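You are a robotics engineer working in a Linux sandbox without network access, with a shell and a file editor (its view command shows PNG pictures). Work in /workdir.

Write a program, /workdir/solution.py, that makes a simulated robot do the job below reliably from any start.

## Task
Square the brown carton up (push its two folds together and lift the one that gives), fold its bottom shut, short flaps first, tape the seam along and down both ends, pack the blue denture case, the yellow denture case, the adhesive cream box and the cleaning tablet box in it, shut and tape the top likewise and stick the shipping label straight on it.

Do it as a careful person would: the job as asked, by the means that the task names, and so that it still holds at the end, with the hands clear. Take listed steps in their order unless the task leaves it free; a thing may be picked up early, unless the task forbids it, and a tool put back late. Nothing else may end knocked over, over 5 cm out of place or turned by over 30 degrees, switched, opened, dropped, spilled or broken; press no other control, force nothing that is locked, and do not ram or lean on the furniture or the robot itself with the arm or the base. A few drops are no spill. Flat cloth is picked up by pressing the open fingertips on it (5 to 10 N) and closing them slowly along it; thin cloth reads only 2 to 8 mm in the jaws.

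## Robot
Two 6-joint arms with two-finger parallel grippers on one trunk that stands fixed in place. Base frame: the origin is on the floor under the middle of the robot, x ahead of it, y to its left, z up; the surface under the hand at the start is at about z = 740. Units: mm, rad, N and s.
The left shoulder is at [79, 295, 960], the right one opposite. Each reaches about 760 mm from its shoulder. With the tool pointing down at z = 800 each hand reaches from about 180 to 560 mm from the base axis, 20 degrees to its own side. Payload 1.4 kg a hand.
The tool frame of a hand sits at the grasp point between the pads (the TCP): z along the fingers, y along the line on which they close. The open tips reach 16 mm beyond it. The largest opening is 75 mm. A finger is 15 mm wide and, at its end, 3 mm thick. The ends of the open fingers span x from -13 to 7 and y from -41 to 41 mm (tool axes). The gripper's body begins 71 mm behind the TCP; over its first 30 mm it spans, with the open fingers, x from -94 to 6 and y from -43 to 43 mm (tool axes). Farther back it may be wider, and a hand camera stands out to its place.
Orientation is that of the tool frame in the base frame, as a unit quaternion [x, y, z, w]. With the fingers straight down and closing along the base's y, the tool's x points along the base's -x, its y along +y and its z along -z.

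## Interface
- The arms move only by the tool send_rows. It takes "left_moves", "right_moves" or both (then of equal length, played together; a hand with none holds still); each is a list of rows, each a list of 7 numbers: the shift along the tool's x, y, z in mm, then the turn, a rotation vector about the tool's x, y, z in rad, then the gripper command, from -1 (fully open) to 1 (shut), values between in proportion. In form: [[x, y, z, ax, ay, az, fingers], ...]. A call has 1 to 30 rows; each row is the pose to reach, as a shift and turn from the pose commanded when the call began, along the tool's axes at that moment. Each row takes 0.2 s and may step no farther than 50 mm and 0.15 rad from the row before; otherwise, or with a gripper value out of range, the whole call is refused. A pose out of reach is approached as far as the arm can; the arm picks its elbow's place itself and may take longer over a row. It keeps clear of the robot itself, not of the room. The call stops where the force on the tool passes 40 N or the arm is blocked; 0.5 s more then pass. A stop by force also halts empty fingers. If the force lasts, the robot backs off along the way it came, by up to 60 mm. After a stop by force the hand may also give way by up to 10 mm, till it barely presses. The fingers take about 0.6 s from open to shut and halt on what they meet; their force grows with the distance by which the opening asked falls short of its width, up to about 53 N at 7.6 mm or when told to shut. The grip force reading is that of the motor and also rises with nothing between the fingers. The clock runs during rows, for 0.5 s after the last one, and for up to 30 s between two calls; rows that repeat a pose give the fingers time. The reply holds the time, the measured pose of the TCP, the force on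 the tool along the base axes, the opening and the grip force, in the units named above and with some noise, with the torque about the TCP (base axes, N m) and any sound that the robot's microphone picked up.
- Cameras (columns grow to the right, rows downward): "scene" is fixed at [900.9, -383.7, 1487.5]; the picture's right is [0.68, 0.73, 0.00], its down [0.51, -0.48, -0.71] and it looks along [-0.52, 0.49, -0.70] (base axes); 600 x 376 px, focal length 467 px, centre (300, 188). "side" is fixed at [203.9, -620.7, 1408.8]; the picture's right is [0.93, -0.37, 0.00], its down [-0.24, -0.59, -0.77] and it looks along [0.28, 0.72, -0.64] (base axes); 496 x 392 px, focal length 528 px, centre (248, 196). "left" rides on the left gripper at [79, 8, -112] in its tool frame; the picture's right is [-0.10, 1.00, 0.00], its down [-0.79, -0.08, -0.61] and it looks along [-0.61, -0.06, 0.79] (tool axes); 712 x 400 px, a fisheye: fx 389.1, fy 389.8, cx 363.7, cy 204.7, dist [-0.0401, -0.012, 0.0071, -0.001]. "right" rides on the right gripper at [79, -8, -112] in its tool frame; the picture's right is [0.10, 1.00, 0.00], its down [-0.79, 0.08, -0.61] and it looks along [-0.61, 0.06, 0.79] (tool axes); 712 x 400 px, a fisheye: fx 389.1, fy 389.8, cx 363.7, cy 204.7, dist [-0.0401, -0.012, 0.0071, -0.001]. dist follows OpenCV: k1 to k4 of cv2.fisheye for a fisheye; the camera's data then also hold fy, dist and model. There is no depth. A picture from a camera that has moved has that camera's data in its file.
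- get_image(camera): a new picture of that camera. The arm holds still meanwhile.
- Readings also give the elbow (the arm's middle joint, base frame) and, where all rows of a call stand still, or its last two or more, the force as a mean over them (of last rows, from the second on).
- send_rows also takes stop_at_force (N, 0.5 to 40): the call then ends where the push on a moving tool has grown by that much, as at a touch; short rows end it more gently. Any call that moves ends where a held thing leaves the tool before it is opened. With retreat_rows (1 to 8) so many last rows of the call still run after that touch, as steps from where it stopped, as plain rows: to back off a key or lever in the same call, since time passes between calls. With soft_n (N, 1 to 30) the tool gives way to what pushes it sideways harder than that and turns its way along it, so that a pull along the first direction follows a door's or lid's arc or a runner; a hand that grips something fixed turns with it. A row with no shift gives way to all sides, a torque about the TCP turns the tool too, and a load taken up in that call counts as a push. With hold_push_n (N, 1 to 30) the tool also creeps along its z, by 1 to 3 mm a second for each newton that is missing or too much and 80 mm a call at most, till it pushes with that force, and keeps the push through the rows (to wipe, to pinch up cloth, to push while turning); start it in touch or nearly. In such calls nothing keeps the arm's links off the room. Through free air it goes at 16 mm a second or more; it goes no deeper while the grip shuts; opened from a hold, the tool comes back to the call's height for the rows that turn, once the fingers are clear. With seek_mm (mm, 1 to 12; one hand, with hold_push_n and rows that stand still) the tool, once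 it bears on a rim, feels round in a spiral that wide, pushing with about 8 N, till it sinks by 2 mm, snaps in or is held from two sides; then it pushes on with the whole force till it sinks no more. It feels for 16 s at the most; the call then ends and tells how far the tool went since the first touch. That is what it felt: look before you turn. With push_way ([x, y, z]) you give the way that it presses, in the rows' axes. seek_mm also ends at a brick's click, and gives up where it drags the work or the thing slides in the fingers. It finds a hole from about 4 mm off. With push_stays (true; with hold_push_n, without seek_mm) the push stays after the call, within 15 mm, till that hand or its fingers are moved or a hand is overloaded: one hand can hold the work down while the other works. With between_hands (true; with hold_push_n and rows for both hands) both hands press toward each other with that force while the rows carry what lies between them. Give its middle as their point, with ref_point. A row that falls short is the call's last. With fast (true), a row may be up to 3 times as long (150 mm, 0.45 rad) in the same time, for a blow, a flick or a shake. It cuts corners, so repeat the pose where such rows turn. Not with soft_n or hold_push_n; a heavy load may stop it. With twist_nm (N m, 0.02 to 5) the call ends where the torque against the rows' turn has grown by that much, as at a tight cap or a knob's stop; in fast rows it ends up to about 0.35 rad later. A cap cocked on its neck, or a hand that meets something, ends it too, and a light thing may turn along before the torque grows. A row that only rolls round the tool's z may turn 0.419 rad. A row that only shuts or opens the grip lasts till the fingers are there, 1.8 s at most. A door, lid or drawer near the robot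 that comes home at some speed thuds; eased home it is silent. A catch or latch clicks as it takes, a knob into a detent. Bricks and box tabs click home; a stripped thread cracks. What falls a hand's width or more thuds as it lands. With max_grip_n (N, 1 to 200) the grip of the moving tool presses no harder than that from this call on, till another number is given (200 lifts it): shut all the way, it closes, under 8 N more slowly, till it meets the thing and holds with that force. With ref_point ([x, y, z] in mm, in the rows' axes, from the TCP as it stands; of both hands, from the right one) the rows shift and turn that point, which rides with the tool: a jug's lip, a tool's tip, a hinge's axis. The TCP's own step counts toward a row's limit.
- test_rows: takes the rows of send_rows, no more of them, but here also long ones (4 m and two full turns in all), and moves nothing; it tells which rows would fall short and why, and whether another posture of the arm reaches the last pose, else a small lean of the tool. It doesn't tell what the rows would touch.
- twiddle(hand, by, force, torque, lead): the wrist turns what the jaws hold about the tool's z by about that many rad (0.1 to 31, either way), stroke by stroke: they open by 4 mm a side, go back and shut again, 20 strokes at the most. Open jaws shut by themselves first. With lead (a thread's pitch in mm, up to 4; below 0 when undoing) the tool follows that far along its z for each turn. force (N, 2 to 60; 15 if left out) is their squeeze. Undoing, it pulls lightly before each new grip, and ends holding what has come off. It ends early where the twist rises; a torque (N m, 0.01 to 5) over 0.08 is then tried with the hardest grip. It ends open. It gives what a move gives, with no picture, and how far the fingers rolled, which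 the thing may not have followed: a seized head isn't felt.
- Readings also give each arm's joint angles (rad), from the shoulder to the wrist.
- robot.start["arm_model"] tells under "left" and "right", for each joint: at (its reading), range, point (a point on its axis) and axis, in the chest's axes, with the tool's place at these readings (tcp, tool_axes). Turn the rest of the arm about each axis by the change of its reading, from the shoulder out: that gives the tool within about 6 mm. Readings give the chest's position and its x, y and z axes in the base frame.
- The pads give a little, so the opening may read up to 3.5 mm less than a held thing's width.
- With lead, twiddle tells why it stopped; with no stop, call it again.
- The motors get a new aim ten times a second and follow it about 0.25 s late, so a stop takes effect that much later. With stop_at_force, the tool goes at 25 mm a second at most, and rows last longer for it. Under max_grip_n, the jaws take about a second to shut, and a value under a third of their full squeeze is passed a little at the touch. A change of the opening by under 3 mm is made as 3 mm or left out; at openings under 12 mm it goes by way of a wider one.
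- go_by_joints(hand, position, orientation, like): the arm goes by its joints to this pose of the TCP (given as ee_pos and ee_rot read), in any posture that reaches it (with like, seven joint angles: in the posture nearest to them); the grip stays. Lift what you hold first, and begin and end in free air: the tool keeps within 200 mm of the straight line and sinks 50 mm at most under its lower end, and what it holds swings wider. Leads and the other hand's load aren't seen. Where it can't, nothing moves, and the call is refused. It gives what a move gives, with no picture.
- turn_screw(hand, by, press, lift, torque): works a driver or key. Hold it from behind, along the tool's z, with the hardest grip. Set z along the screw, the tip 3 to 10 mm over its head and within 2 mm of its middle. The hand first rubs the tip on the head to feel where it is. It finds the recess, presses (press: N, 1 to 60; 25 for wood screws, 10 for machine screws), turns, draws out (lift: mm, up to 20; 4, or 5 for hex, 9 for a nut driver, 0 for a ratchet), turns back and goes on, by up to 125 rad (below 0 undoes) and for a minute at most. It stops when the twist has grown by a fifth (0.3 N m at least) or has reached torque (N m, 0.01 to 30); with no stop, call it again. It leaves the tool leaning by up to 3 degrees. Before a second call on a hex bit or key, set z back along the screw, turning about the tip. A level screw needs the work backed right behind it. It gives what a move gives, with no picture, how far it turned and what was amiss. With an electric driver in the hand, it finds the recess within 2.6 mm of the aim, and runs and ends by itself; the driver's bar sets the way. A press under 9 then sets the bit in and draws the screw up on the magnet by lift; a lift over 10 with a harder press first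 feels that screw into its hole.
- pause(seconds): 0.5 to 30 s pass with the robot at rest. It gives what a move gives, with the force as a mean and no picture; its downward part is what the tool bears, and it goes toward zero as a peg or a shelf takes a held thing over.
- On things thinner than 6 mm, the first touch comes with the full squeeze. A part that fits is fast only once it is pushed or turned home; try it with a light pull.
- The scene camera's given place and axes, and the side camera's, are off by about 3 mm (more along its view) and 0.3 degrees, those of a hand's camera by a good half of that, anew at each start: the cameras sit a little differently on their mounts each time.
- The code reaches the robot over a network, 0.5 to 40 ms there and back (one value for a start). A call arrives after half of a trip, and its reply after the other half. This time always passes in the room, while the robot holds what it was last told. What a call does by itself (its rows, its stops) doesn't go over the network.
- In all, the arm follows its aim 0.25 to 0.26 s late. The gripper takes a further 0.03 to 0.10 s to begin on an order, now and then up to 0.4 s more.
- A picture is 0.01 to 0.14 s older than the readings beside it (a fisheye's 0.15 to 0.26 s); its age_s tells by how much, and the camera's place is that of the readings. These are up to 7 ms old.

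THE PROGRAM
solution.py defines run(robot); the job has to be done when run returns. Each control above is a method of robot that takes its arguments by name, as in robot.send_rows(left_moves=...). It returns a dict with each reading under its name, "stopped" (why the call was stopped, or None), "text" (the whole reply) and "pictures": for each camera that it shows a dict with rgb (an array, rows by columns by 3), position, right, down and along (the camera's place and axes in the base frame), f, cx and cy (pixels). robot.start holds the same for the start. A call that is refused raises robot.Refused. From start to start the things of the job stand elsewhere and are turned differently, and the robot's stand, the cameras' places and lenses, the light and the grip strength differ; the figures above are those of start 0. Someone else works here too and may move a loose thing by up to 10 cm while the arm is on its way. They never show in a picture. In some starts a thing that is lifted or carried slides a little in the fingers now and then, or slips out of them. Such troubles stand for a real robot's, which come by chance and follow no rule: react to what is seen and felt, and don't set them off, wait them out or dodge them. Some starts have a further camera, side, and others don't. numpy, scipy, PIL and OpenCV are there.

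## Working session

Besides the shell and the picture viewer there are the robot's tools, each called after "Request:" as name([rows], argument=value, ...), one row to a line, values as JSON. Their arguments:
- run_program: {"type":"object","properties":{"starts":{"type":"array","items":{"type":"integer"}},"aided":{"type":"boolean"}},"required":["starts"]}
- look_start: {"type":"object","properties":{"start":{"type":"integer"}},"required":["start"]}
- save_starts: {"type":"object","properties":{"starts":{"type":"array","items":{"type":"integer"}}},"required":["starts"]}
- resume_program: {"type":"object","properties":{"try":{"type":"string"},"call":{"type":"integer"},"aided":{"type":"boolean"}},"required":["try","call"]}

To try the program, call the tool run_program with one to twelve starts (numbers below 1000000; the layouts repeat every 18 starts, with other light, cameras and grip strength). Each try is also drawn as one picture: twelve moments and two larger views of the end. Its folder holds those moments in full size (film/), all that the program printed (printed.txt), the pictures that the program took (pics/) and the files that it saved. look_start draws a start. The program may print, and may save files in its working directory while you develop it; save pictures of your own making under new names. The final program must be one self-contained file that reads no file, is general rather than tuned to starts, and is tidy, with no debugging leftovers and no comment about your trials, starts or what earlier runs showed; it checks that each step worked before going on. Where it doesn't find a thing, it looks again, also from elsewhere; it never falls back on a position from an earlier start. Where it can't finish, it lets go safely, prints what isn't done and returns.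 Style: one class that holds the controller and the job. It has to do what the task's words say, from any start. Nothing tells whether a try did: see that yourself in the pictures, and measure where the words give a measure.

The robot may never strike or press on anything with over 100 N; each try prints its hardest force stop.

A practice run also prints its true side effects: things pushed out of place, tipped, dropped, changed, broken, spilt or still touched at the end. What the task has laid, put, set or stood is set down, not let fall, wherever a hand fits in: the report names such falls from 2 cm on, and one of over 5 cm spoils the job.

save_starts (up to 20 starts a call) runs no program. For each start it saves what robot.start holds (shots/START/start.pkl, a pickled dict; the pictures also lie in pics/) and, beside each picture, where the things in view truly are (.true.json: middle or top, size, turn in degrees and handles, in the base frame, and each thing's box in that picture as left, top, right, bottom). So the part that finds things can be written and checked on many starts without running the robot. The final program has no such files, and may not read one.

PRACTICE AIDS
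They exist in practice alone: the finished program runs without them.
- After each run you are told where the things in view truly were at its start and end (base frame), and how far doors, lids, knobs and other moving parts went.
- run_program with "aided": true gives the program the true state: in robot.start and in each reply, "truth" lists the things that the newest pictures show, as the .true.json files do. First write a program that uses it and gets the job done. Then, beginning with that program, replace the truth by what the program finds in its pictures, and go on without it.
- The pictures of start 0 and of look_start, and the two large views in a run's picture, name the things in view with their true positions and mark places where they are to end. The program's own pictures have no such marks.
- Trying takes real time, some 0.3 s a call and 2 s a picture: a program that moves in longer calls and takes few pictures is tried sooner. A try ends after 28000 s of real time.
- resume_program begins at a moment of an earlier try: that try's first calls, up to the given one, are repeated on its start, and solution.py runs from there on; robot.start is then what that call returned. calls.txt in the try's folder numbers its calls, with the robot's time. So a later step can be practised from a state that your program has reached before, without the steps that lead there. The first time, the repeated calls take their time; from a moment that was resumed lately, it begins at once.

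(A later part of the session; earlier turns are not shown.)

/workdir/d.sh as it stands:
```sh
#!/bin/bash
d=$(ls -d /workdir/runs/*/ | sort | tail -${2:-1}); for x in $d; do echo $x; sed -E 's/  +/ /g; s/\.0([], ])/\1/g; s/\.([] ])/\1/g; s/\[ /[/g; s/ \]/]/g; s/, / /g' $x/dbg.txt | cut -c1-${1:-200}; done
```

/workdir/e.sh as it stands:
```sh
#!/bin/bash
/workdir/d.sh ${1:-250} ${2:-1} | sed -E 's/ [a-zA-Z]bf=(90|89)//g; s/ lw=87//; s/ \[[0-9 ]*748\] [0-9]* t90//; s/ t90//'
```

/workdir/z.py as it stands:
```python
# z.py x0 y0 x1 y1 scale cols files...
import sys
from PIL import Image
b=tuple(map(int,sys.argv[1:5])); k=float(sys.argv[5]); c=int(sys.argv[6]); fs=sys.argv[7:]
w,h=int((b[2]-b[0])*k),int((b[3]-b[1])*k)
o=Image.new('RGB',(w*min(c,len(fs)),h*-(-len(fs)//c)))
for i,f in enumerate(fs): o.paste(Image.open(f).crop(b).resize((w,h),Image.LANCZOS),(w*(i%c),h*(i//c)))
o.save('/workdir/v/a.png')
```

```bash
cd /workdir && ./e.sh | sed -E "s/ [a-zA-Z]+[fw]=-?[0-9]+//g" | tr '\n' ';'; python3 z.py 260 150 400 280 6 2 $(ls runs/080_start5/pics/*scene.png | tail -2)
```

```text
/workdir/runs/080_start5/;729 40 (0 0) 6 [2 -72 0] |l [91 12 70] e [-8 -4 2] 2 F [0 0 -2]; gun [-1.5 -4.2 1.6] -166 89 [96.6 0.1 0];730 38 (0 0) 6 [2 -72 0] |l [117 14 62] e [1 -2 0] 0 F [0 0 -2]; gun [-1.6 -2.7 2] -165 90 [96.6 0.1 0];731 38 (0 0) 6 [2 -72 0] |l [118 16 44] e [4 0 4] 1 F [-1 0 -3]; gun [-2.6 -4.6 1.9] -165 90 [96.6 0.1 0];732 38 (-1.5 0) 6 [2 -72 0] |l [111 16 29] e [2 0 -6] 1 F [-3 0 -3]; gun [-1.1 -2.7 0.5] -165 90 [96.6 0.1 0];733 38 (-4.5 0) 6 [2 -72 0] |l [111 15 29] e [2 -1 -4] 1 F [-6 0 -3]; gun [-0.7 -1.8 -0] -165 90 [96.6 0.1 0];734 38 (-4.5 0) 4 [2 -72 0] |l [109 15 30] e [0 -1 -1] 1 F [-5 1 -2]; gun [0.1 -2.4 0.5] -167 90 [96.6 0.1 0];735 38 (-4.5 0) 2 [2 -72 0] |l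 [109 14 30] e [0 -2 1] 1 F [-5 1 -1]; gun [-0.3 -1.1 0.9] -169 90 [96.6 0.1 0];736 38 (-4.5 0) 0 [2 -72 0] |l [109 12 31] e [0 -4 4] 1 F [-6 2 -3]; gun [-1.5 1.5 -0.5] -170 90 [96.6 0.1 0];737 38 (-4.5 0) -3 [2 -72 0] |l [111 12 31] e [2 -4 6] 3 F [-6 2 -3]; gun [-1.9 3.9 -1.3] -172 90 [96.6 0.1 0];739 34 (-6 0) 0 [2 -72 0] |l [111 19 25] e [2 3 2] 2 F [-7 1 -3]; gun [-2.7 4.7 -1] -170 89 [96.6 0.1 0];741 34 (-6 0) -3 [2 -72 0] |l [114 17 8] e [5 1 3] 1 F [-8 1 -5]; gun [-4.1 10 -2.1] -172 90 [96.6 0.1 0];743 34 (-6 0) -6 [2 -72 0] |l [116 20 -18] e [7 4 -5] 4 F [-9 0 -5]; gun [-5.9 10.9 -3.2] -174 90 [96.6 0.1 0];745 34 (-6 0) -9 [2 -72 0] |l [117 19 -30] e [8 3 1] 6 F [-9 0 -4]; gun [-5.8 11.6 -3.1] -175 90 [96.6 0.1 0];
```

View /workdir/v/a.png

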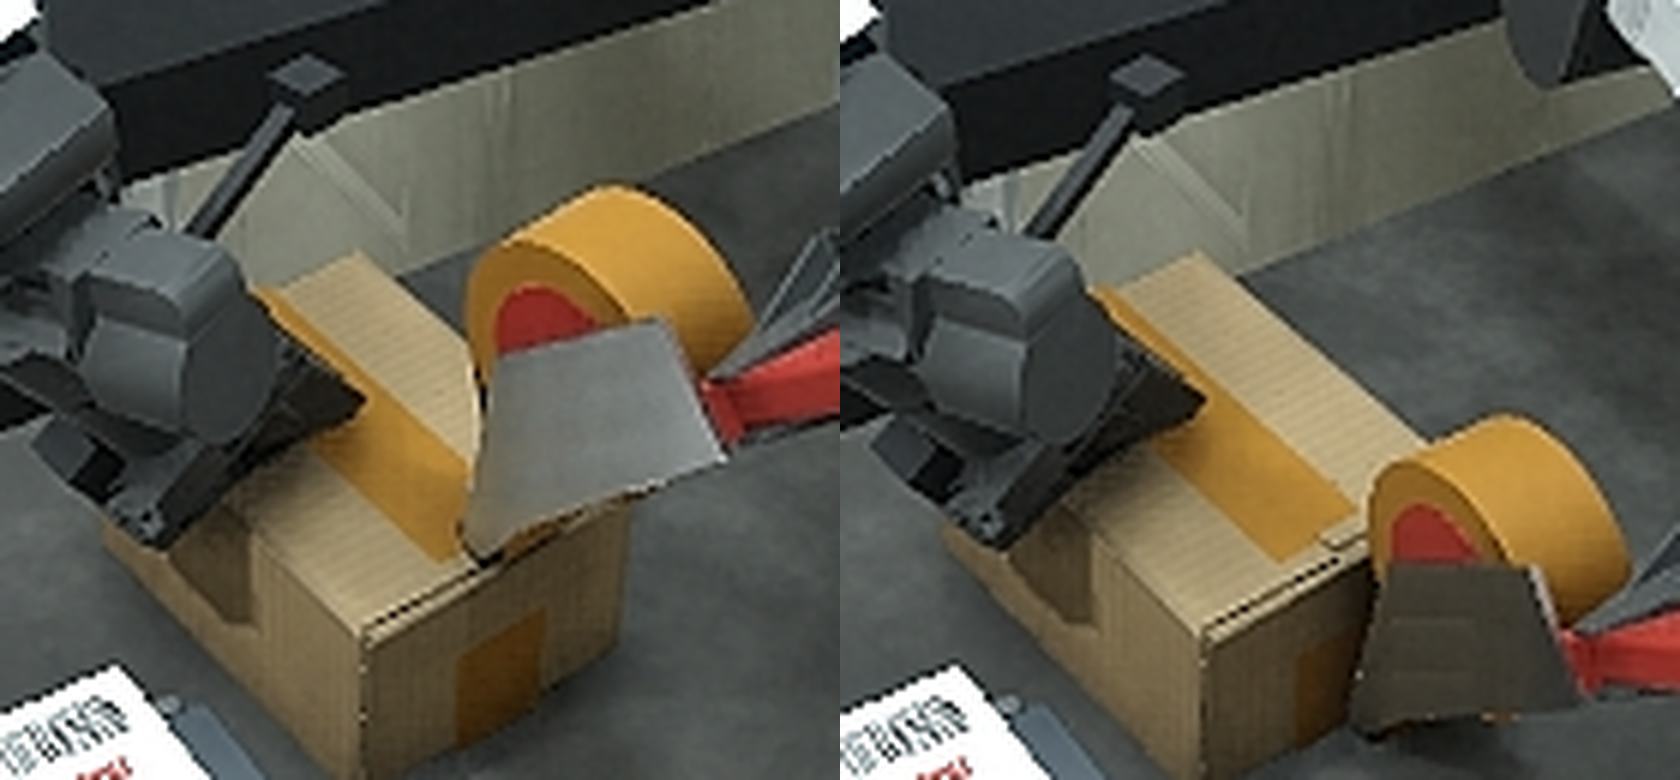

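```bash
cd /workdir && ls && wc -l f/* src/*
```

```text
__pycache__
b.sh
cal.pkl
d.sh
dbg.txt
dev.py
e.sh
e1.py
e10.py
e11.py
e12.py
e13.py
e14.py
e15.py
e2.py
e3.py
e4.py
e5.py
e6.py
e7.py
e8.py
e9.py
ed.py
f
f1.py
f2.py
fake.py
kin.py
lay.py
lib.py
m.sh
mont.py
mv.py
okbad.pkl
p.sh
pics
plot.py
runs
shots
solution.py
src
start0
states.pkl
t_arm.py
t_ba.py
t_ba2.py
t_ba3.py
t_ba4.py
t_ba5.py
t_ba6.py
t_ba7.py
t_ba8.py
t_ba9.py
t_body.py
t_body2.py
t_body3.py
t_cal.py
t_cal2.py
t_cam.py
t_fix.py
t_fr.py
t_grip.py
t_gun.py
t_hold.py
t_ik.py
t_kp.py
t_pack.py
t_pnp.py
t_reach.py
t_rect.py
t_st.py
t_tape.py
t_turn.py
t_x.py
v
x0.py
x1.py
x2.py
x3.py
x4.py
x4h.py
x5.py
x6.py
x7.py
x8.py
z.py
   242 f/00_head.py
    81 f/05_things.py
   242 f/20_arm.py
   147 f/50_close.py
    58 f/55_turn.py
    82 f/60_gun.py
    95 f/70_pack.py
    68 f/80_label.py
    10 f/dev0.py
    87 f/dev1.py
   289 src/base.py
   152 src/close_old.py
   104 src/flaps.py
    80 src/fold.py
    85 src/geo.py
    44 src/gun.py
   207 src/see.py
    63 src/sq.py
     3 src/t5.py
   146 src/turn.py
  2285 total
```

```bash
cd /workdir && cat f/00_head.py f/05_things.py
```

```text
"""Builds a flat carton, packs it, tapes it shut and labels it, with two soft arms.

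Lengths are in mm, angles in degrees, forces in N. A pose is a pair of a place and axes, a box is a pose with half sizes.
The geometry takes any leading dimensions, so that whole paths, and many candidates for them, are worked out at once.
"""
import itertools

import cv2
import numpy as np
from scipy import ndimage
from scipy.spatial.transform import Rotation

rad, deg = np.radians, np.degrees
EX, EY, EZ = EYE = np.eye(3)
HANDS = ("left", "right")
SIDE = {"left": 1.0, "right": -1.0}
OTHER = {"left": "right", "right": "left"}
TABLE = 740.0

JOINT_LOW = np.array([-148, -88, 2, -88, 2, -118.0])
JOINT_HIGH = np.array([173, 118, 175, 88, 178, 118.0])
STIFFNESS = rad([80, 80, 80, 10, 10, 10])  # N m for each degree
FRICTION = np.array([0.35, 1.0, 0.8, 0.09, 0.1, 0.08])
MOST_TORQUE = np.array([5, 6, 5, 2.5, 2.5, 1.2])

# An arm's error: six joint offsets, its shift, its pitch, the wrist's softness, and its camera's shift and turn.
USUAL_ERROR = np.array([0, 0.3, 0, 1.0, 0, 0, 4, -1, -3, -0.8, 0.85, 0, 0, 0, 0, 0, 0])
ERROR_SPREAD = np.array([0.6, 0.5, 0.5, 2.5, 1.5, 1.5, 2.5, 2, 2, 0.3, 0.25, 1.7, 1.7, 1.7, 0.17, 0.17, 0.17])

# Spheres (x, y, z, radius) in the tool's axes; a finger's y counts from its pad.
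FINGER = np.array([(-3, 1.5, 14, 2), (5, 1.5, 14, 2), (-10, 3, 4, 3), (4, 3, 4, 3), (-19, 4, -6, 4), (3, 4, -6, 4), (-27, 6, -18, 6),
                   (1, 6, -18, 6), (-35, 8, -30, 8), (-1, 8, -30, 8), (-43, 14, -50, 14), (-7, 14, -50, 14), (-84, 14, -63, 12)])
PALM = np.array([(x, y, -77, 12) for x in (-83, -44, -5) for y in (-32, 0, 32)] + [(-44, 0, z, 31) for z in (-108, -132, -156, -180)]
                + [(x, 0, x / 7 - 134, 9) for x in range(-12, 70, 11)] + [(86, 0, -126, 21)])
TIP_SPHERES = 8
TIP, HEEL = np.array([0, 0, 16.0]), np.array([-5, 0, 16.0])
TRUNK = [(np.array([0, 0, 825.0]), EYE, np.array([190, 440, 37.0])), (np.array([0, 0, 1200.0]), EYE, np.array([40, 40, 400.0]))]


def vec(*parts):
    return np.stack(np.broadcast_arrays(*parts), -1).astype(float)


def size(v):
    return np.linalg.norm(v, axis=-1)


def unit(v):
    return v / size(v)[..., None]


def times(amount, v):
    return np.asarray(amount)[..., None] * v


def sin(angle):
    return np.sin(rad(angle))


def cos(angle):
    return np.cos(rad(angle))


def heading(v):
    return deg(np.arctan2(v[..., 1], v[..., 0]))


def wrap(angle, period=360):
    return (angle + period / 2) % period - period / 2


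def turn(axis, angle):
    skew, angle = np.cross(EYE, np.asarray(axis)[..., None, :]), np.asarray(angle)[..., None, None]
    return EYE + sin(angle) * skew + (1 - cos(angle)) * (skew @ skew)


def spin(v):
    """The turn about v by its length."""
    return turn(v / (size(v)[..., None] + 1e-12), size(v))


def spun(axes):
    return deg(Rotation.from_matrix(axes.reshape(-1, 3, 3)).as_rotvec()).reshape(axes.shape[:-1])


def back(axes):
    return np.swapaxes(axes, -1, -2)


def apply(axes, v):
    return (axes @ np.asarray(v, float)[..., None])[..., 0]


def frame(z, y):
    z, y = np.broadcast_arrays(unit(z), y)
    y = unit(y - times((y * z).sum(-1), z))
    return np.stack([np.cross(y, z), y, z], -1)


def leaning(x, y, roll):
    """The tool pointing down, rolled about the vertical and then leant toward x and y."""
    return spin(vec(y, np.negative(x), 0)) @ turn(EZ, roll) @ frame(-EZ, EY)


def within(outer, inner):
    """A pose or box given in the axes of another pose."""
    return (outer[0] + apply(outer[1], inner[0]), outer[1] @ inner[1], *inner[2:])


def inverse(pose):
    return -apply(back(pose[1]), pose[0]), back(pose[1])


def shifted(pose, by):
    return (pose[0] + by, *pose[1:])


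def grown(box, by):
    return box[0], box[1], box[2] + by


def withdrawn(pose, by):
    """The tool drawn back along its fingers."""
    return pose[0] - times(by, pose[1][..., 2]), pose[1]


def tool_at(point, axes, spot=TIP):
    """The pose at which that spot of the tool lies on the point."""
    return point - apply(axes, spot), axes


def rows(path):
    """The path with as many places as axes, and at least one row."""
    shape = np.broadcast_shapes(path[0].shape[:-1], path[1].shape[:-2], (1,))
    return np.broadcast_to(path[0], shape + (3,)), np.broadcast_to(path[1], shape + (3, 3))


def row(path, index):
    places, axes = rows(path)
    return places[..., index, :], axes[..., index, :, :]


def joined(*paths):
    paths = [rows(path) for path in paths]
    lead = np.broadcast_shapes(*(path[0].shape[:-2] for path in paths))
    return tuple(np.concatenate([np.broadcast_to(path[k], lead + path[k].shape[-2 - k:]) for path in paths], -2 - k) for k in (0, 1))


def least(*values):
    return np.min(np.broadcast_arrays(*values), 0)


def chain(hand, q):
    """The tool's pose, the axes behind joint 4, and the places of shoulder, elbow, joint 4 and wrist."""
    side = SIDE[hand]
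    base = turn(EZ, -side * q[..., 0])
    points = [vec(60, 300 * side, 960) + 20 * base[..., 0]]
    for k, link in enumerate(((0, 0, 264), (-60, 0, 245), (0, 0, 74))):
        axes = base @ turn(EY, q[..., 1:k + 2].sum(-1))
        points.append(points[-1] + apply(axes, link))
    tool = axes @ turn(EX, side * (90 - q[..., 4])) @ turn(EZ, -side * q[..., 5])
    return (points[-1] + apply(tool, (44, 0, 166.3)), tool), axes, points


def solve(hand, pose):
    """The joint angles for a pose, and how much farther the arm could stretch."""
    side, forearm, crook = SIDE[hand], np.hypot(245, 60), deg(np.arctan2(60, 245))
    wrist = pose[0] - apply(pose[1], (44, 0, 166.3)) - vec(60, 300 * side, 960)
    axes = turn(EZ, -heading(wrist)) @ pose[1]
    lean, swing = (heading(axes[..., ::-2, 2]) + 30) % 360 - 30, deg(np.arcsin(np.clip(-axes[..., 1, 2], -1, 1)))
    roll = heading((turn(EX, -swing) @ turn(EY, -lean) @ axes)[..., 0])
    reach = vec(wrist[..., 2] - 74 * cos(lean), size(wrist[..., :2]) - 20 - 74 * sin(lean))
    bend = deg(np.arccos(np.clip((size(reach) ** 2 - 264 ** 2 - forearm ** 2) / (2 * 264 * forearm), -1, 1)))
    upper = heading(reach) - heading(vec(264 + forearm * cos(bend), forearm * sin(bend)))
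    q = vec(-side * heading(wrist), upper, bend + crook, lean - upper - bend - crook, 90 - side * swing, -side * roll)
    return q, 264 + forearm - size(reach)


def jacobian(hand, q, spot):
    """For each joint, how a spot of the tool shifts (m) and turns for each rad."""
    tool, axes, (shoulder, elbow, fourth, wrist) = chain(hand, q)
    side, point = SIDE[hand], tool[0] + apply(tool[1], spot)
    joints = [(-side * EZ, vec(60, 300 * side, 0)), (axes[..., 1], shoulder), (axes[..., 1], elbow), (axes[..., 1], fourth),
              (-side * axes[..., 0], wrist), (-side * tool[1][..., 2], wrist)]
    return np.stack([np.concatenate(np.broadcast_arrays(np.cross(axis, point - at) / 1000, axis), -1) for axis, at in joints], -2)


def sag(q, error):
    """How far the links stand from where the motors read, by their offsets and their weight."""
    lean, swing = q[..., 1:4].sum(-1), q[..., 4] - 90
    wrist = sin(lean) * (0.69 + 0.62 * cos(swing)), 0.62 * sin(swing) * cos(lean)
    elbow = wrist[0] + 4.5 * sin(q[..., 1] + q[..., 2] - 14)
    soft = [error[10] * (0.37 * torque + 0.12 * np.tanh(torque / 0.05)) for torque in wrist]
    return error[:6] + vec(0, 0.03 * (elbow + 7.2 * sin(q[..., 1])), 0.03 * elbow, *soft, 0)


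def mounting(error):
    pivot, axes = vec(60, 0, 960), turn(EY, error[9])
    return pivot + error[6:9] - axes @ pivot, axes


def true_pose(hand, q, error):
    return within(mounting(error), chain(hand, q + sag(q, error))[0])


def motor_angles(hand, pose, error):
    """What the motors read at a true pose, and the margin to the nearest limit."""
    q, spare = solve(hand, within(inverse(mounting(error)), pose))
    q = q - sag(q - error[:6], error)
    return q, np.minimum(np.minimum(q - JOINT_LOW, JOINT_HIGH - q).min(-1), spare / 2)


def box_gap(spheres, box):
    """For each pose and sphere, its distance from the box."""
    local = np.abs((spheres[0] - np.asarray(box[0])[..., None, :]) @ box[1]) - box[2]
    return size(np.maximum(local, 0)) + np.minimum(local.max(-1), 0) - spheres[1]


def sphere_gap(one, other):
    square = (one[0] ** 2).sum(-1)[..., None] + (other[0] ** 2).sum(-1)[..., None, :] - 2 * one[0] @ back(other[0])
    return (np.sqrt(np.maximum(square, 0)) - one[1][:, None] - other[1]).min((-1, -2))


def all_of(spheres):
    """The spheres of a whole path as one set."""
    return spheres[0].reshape(1, -1, 3), np.resize(spheres[1], spheres[0].size // 3)


def search(score, *bounds, rounds=8, crowd=96):
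    """The parameters within the bounds that score highest, and that score. score gets a column of values for each."""
    low, high = np.array(bounds, float).T
    chance = np.random.default_rng(0)
    tried = chance.uniform(low, high, (4 * crowd, len(low)))
    scores = score(*tried.T[..., None])
    for _ in range(rounds):
        top = np.argsort(-scores)[:crowd // 6]
        tried, scores = tried[top], scores[top]
        parents = tried[chance.integers(len(top), size=crowd) ** 2 // len(top)]
        spread = (0.7 * tried.std(0) + 0.02 * (high - low)) * chance.uniform(0.1, 1, (crowd, 1))
        new = np.clip(parents + spread * chance.normal(size=parents.shape), low, high)
        tried, scores = np.vstack([tried, new]), np.r_[scores, score(*new.T[..., None])]
    return tried[scores.argmax()], scores.max()


def hinge(facing, angle):
    """The hinge of the upper flap on the wall that faces that way, folded in by the angle: x out of the flap, z to its rim."""
    return within((0, turn(EZ, facing)), (vec(70, 0, 48) if facing % 180 else vec(95, 0, 44.5), turn(EY, np.negative(angle))))


def flap(carton, facing, angle):
    return within(within(carton, hinge(facing, angle)), (vec(0, 0, 35), EYE, vec(1.75, 95 if facing % 180 else 67, 35)))


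def on_flap(carton, facing, angle, along, out):
    return within(within(carton, hinge(facing, angle)), (vec(3, along, out), EYE))[0]


def flap_grip(carton, facing, angle, slant, along, out=52, side=-1):
    """The jaws round a flap, the fingers slanting along its hinge. side tells which way round they are."""
    return within(within(carton, hinge(facing, angle)), (vec(0, along, out), frame(vec(0, sin(slant), -cos(slant)), times(np.sign(side), EX))))


def across_seam(carton, along, out=0, up=0, lean=38):
    """The right hand's fingers lying across the seam, or drawn out from there, to keep the long flaps down."""
    return within(carton, tool_at(vec(along, 16 - out, 46 + up), frame(vec(0, sin(lean), -cos(lean)), EX), HEEL))


def body(carton, above=48):
    """The carton's box from the table up to that height over its middle."""
    below = carton[0][..., 2] - TABLE
    return within(carton, (vec(0, 0, (above - below) / 2), EYE, vec(97, 72, (above + below) / 2)))


# The tape gun's axes: x toward its roller, y toward its roll, z up as it lies.
ROLLER = vec(142, -47, 0)
GUN_WEIGHT = 5.5
GUN_SPHERES = np.array([(x, -15, 0, 18) for x in (-140, -112, -84, -56)] + [(35, 12, 0, 56), (-20, -15, -10, 22), (95, -30, -22, 12), (125, -25, 0, 14)]
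                       + [(142, -47, z, 13) for z in (-17, 0, 17)])


# The roller's way over the carton: along, up, the gun's slope, and its push along and up.
SEAM = np.array([(-135, 70, 82, 0, 0), (-116, -20, 82, 0, 0), (-109, -10, 82, 1.5, 0), (-109, 42, 88, 4.5, 0),
                 (-112, 46, 88, 0, 0), (-110, 68, 88, 0, 0), (-86, 68, 88, 0, 0), (-76, 61, 88, 0, -1), (-40, 62, 85, 0, -5), (86, 62, 42, 0, -6),
                 (97, 66, 40, 0, 0), (116, 62, 38, 0, 0), (116, 40, 38, 0, 0), (109, 30, 38, -1.5, 0), (109, -10, 38, -4.5, 0), (112, -14, 62, -4, 0)])


def gun_grip(facing):
    """The jaws round the gun's handle, with the hand's camera toward the roller (1) or away from it (-1)."""
    return vec(-52 + 8 * facing, -15, -7), frame(-EZ, -facing * EY)


def gun_on(carton, along, up, slope, across=0, yaw=0, tilt=0):
    """The gun with its roller at that place in the plane of the seam."""
    return within(carton, tool_at(vec(along, across, up), spin(vec(tilt, 0, yaw)) @ frame(EY, vec(-sin(slope), 0, cos(slope))), ROLLER))


GOODS = {"blue denture case": vec(78, 58, 36), "yellow denture case": vec(78, 58, 36), "cleaning tablet box": vec(70, 45, 34),
         "adhesive cream box": vec(105, 30, 24)}
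# Where each lies in the carton: along, across, the height under it, its turn, and its play lengthwise.
SLOTS = dict(zip(GOODS, ((53, 0, -42, 90, 20), (-28, -29, -42, 0, 5), (-28, 34, -42, 0, 5), (-17, 0, -6, 90, 5))))
SPREAD = -15
FOOTPRINT = np.array([(x, y, 15, 0) for x in (-97, -48, 0, 48, 97) for y in (-72, -24, 24, 72)])
CORNERS = vec(*np.meshgrid((-1, 1), (-1, 1), (-1, 1), indexing="ij")).reshape(8, 3)


def spheres_at(path, spheres):
    return path[0][..., None, :] + spheres[:, :3] @ back(path[1]), spheres[:, 3]


def walls(carton):
    """The open carton's sides and flaps."""
    return [box for facing in (0, 90, 180, 270) for box in (
        within(within(carton, hinge(facing, 0)), (vec(1, 0, -48), EYE, vec(2, 97 if facing % 180 else 72, 48))), flap(carton, facing, SPREAD * (facing % 180 > 0)))]


def resting(place, axes, half):
    """A tilted box with its lowest corner at the place's height."""
    return place + times(apply(np.abs(axes), half)[..., 2], EZ), axes


def label_grip(label, pitch, yaw, side, back=0):
    """The jaws above and below the label's near end. The label's x points to its far end."""
    return within(label, tool_at(vec(-41 - back, 0, 0), turn(EY, pitch) @ turn(EZ, yaw) @ frame(EX, times(np.sign(side), EZ))))
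```

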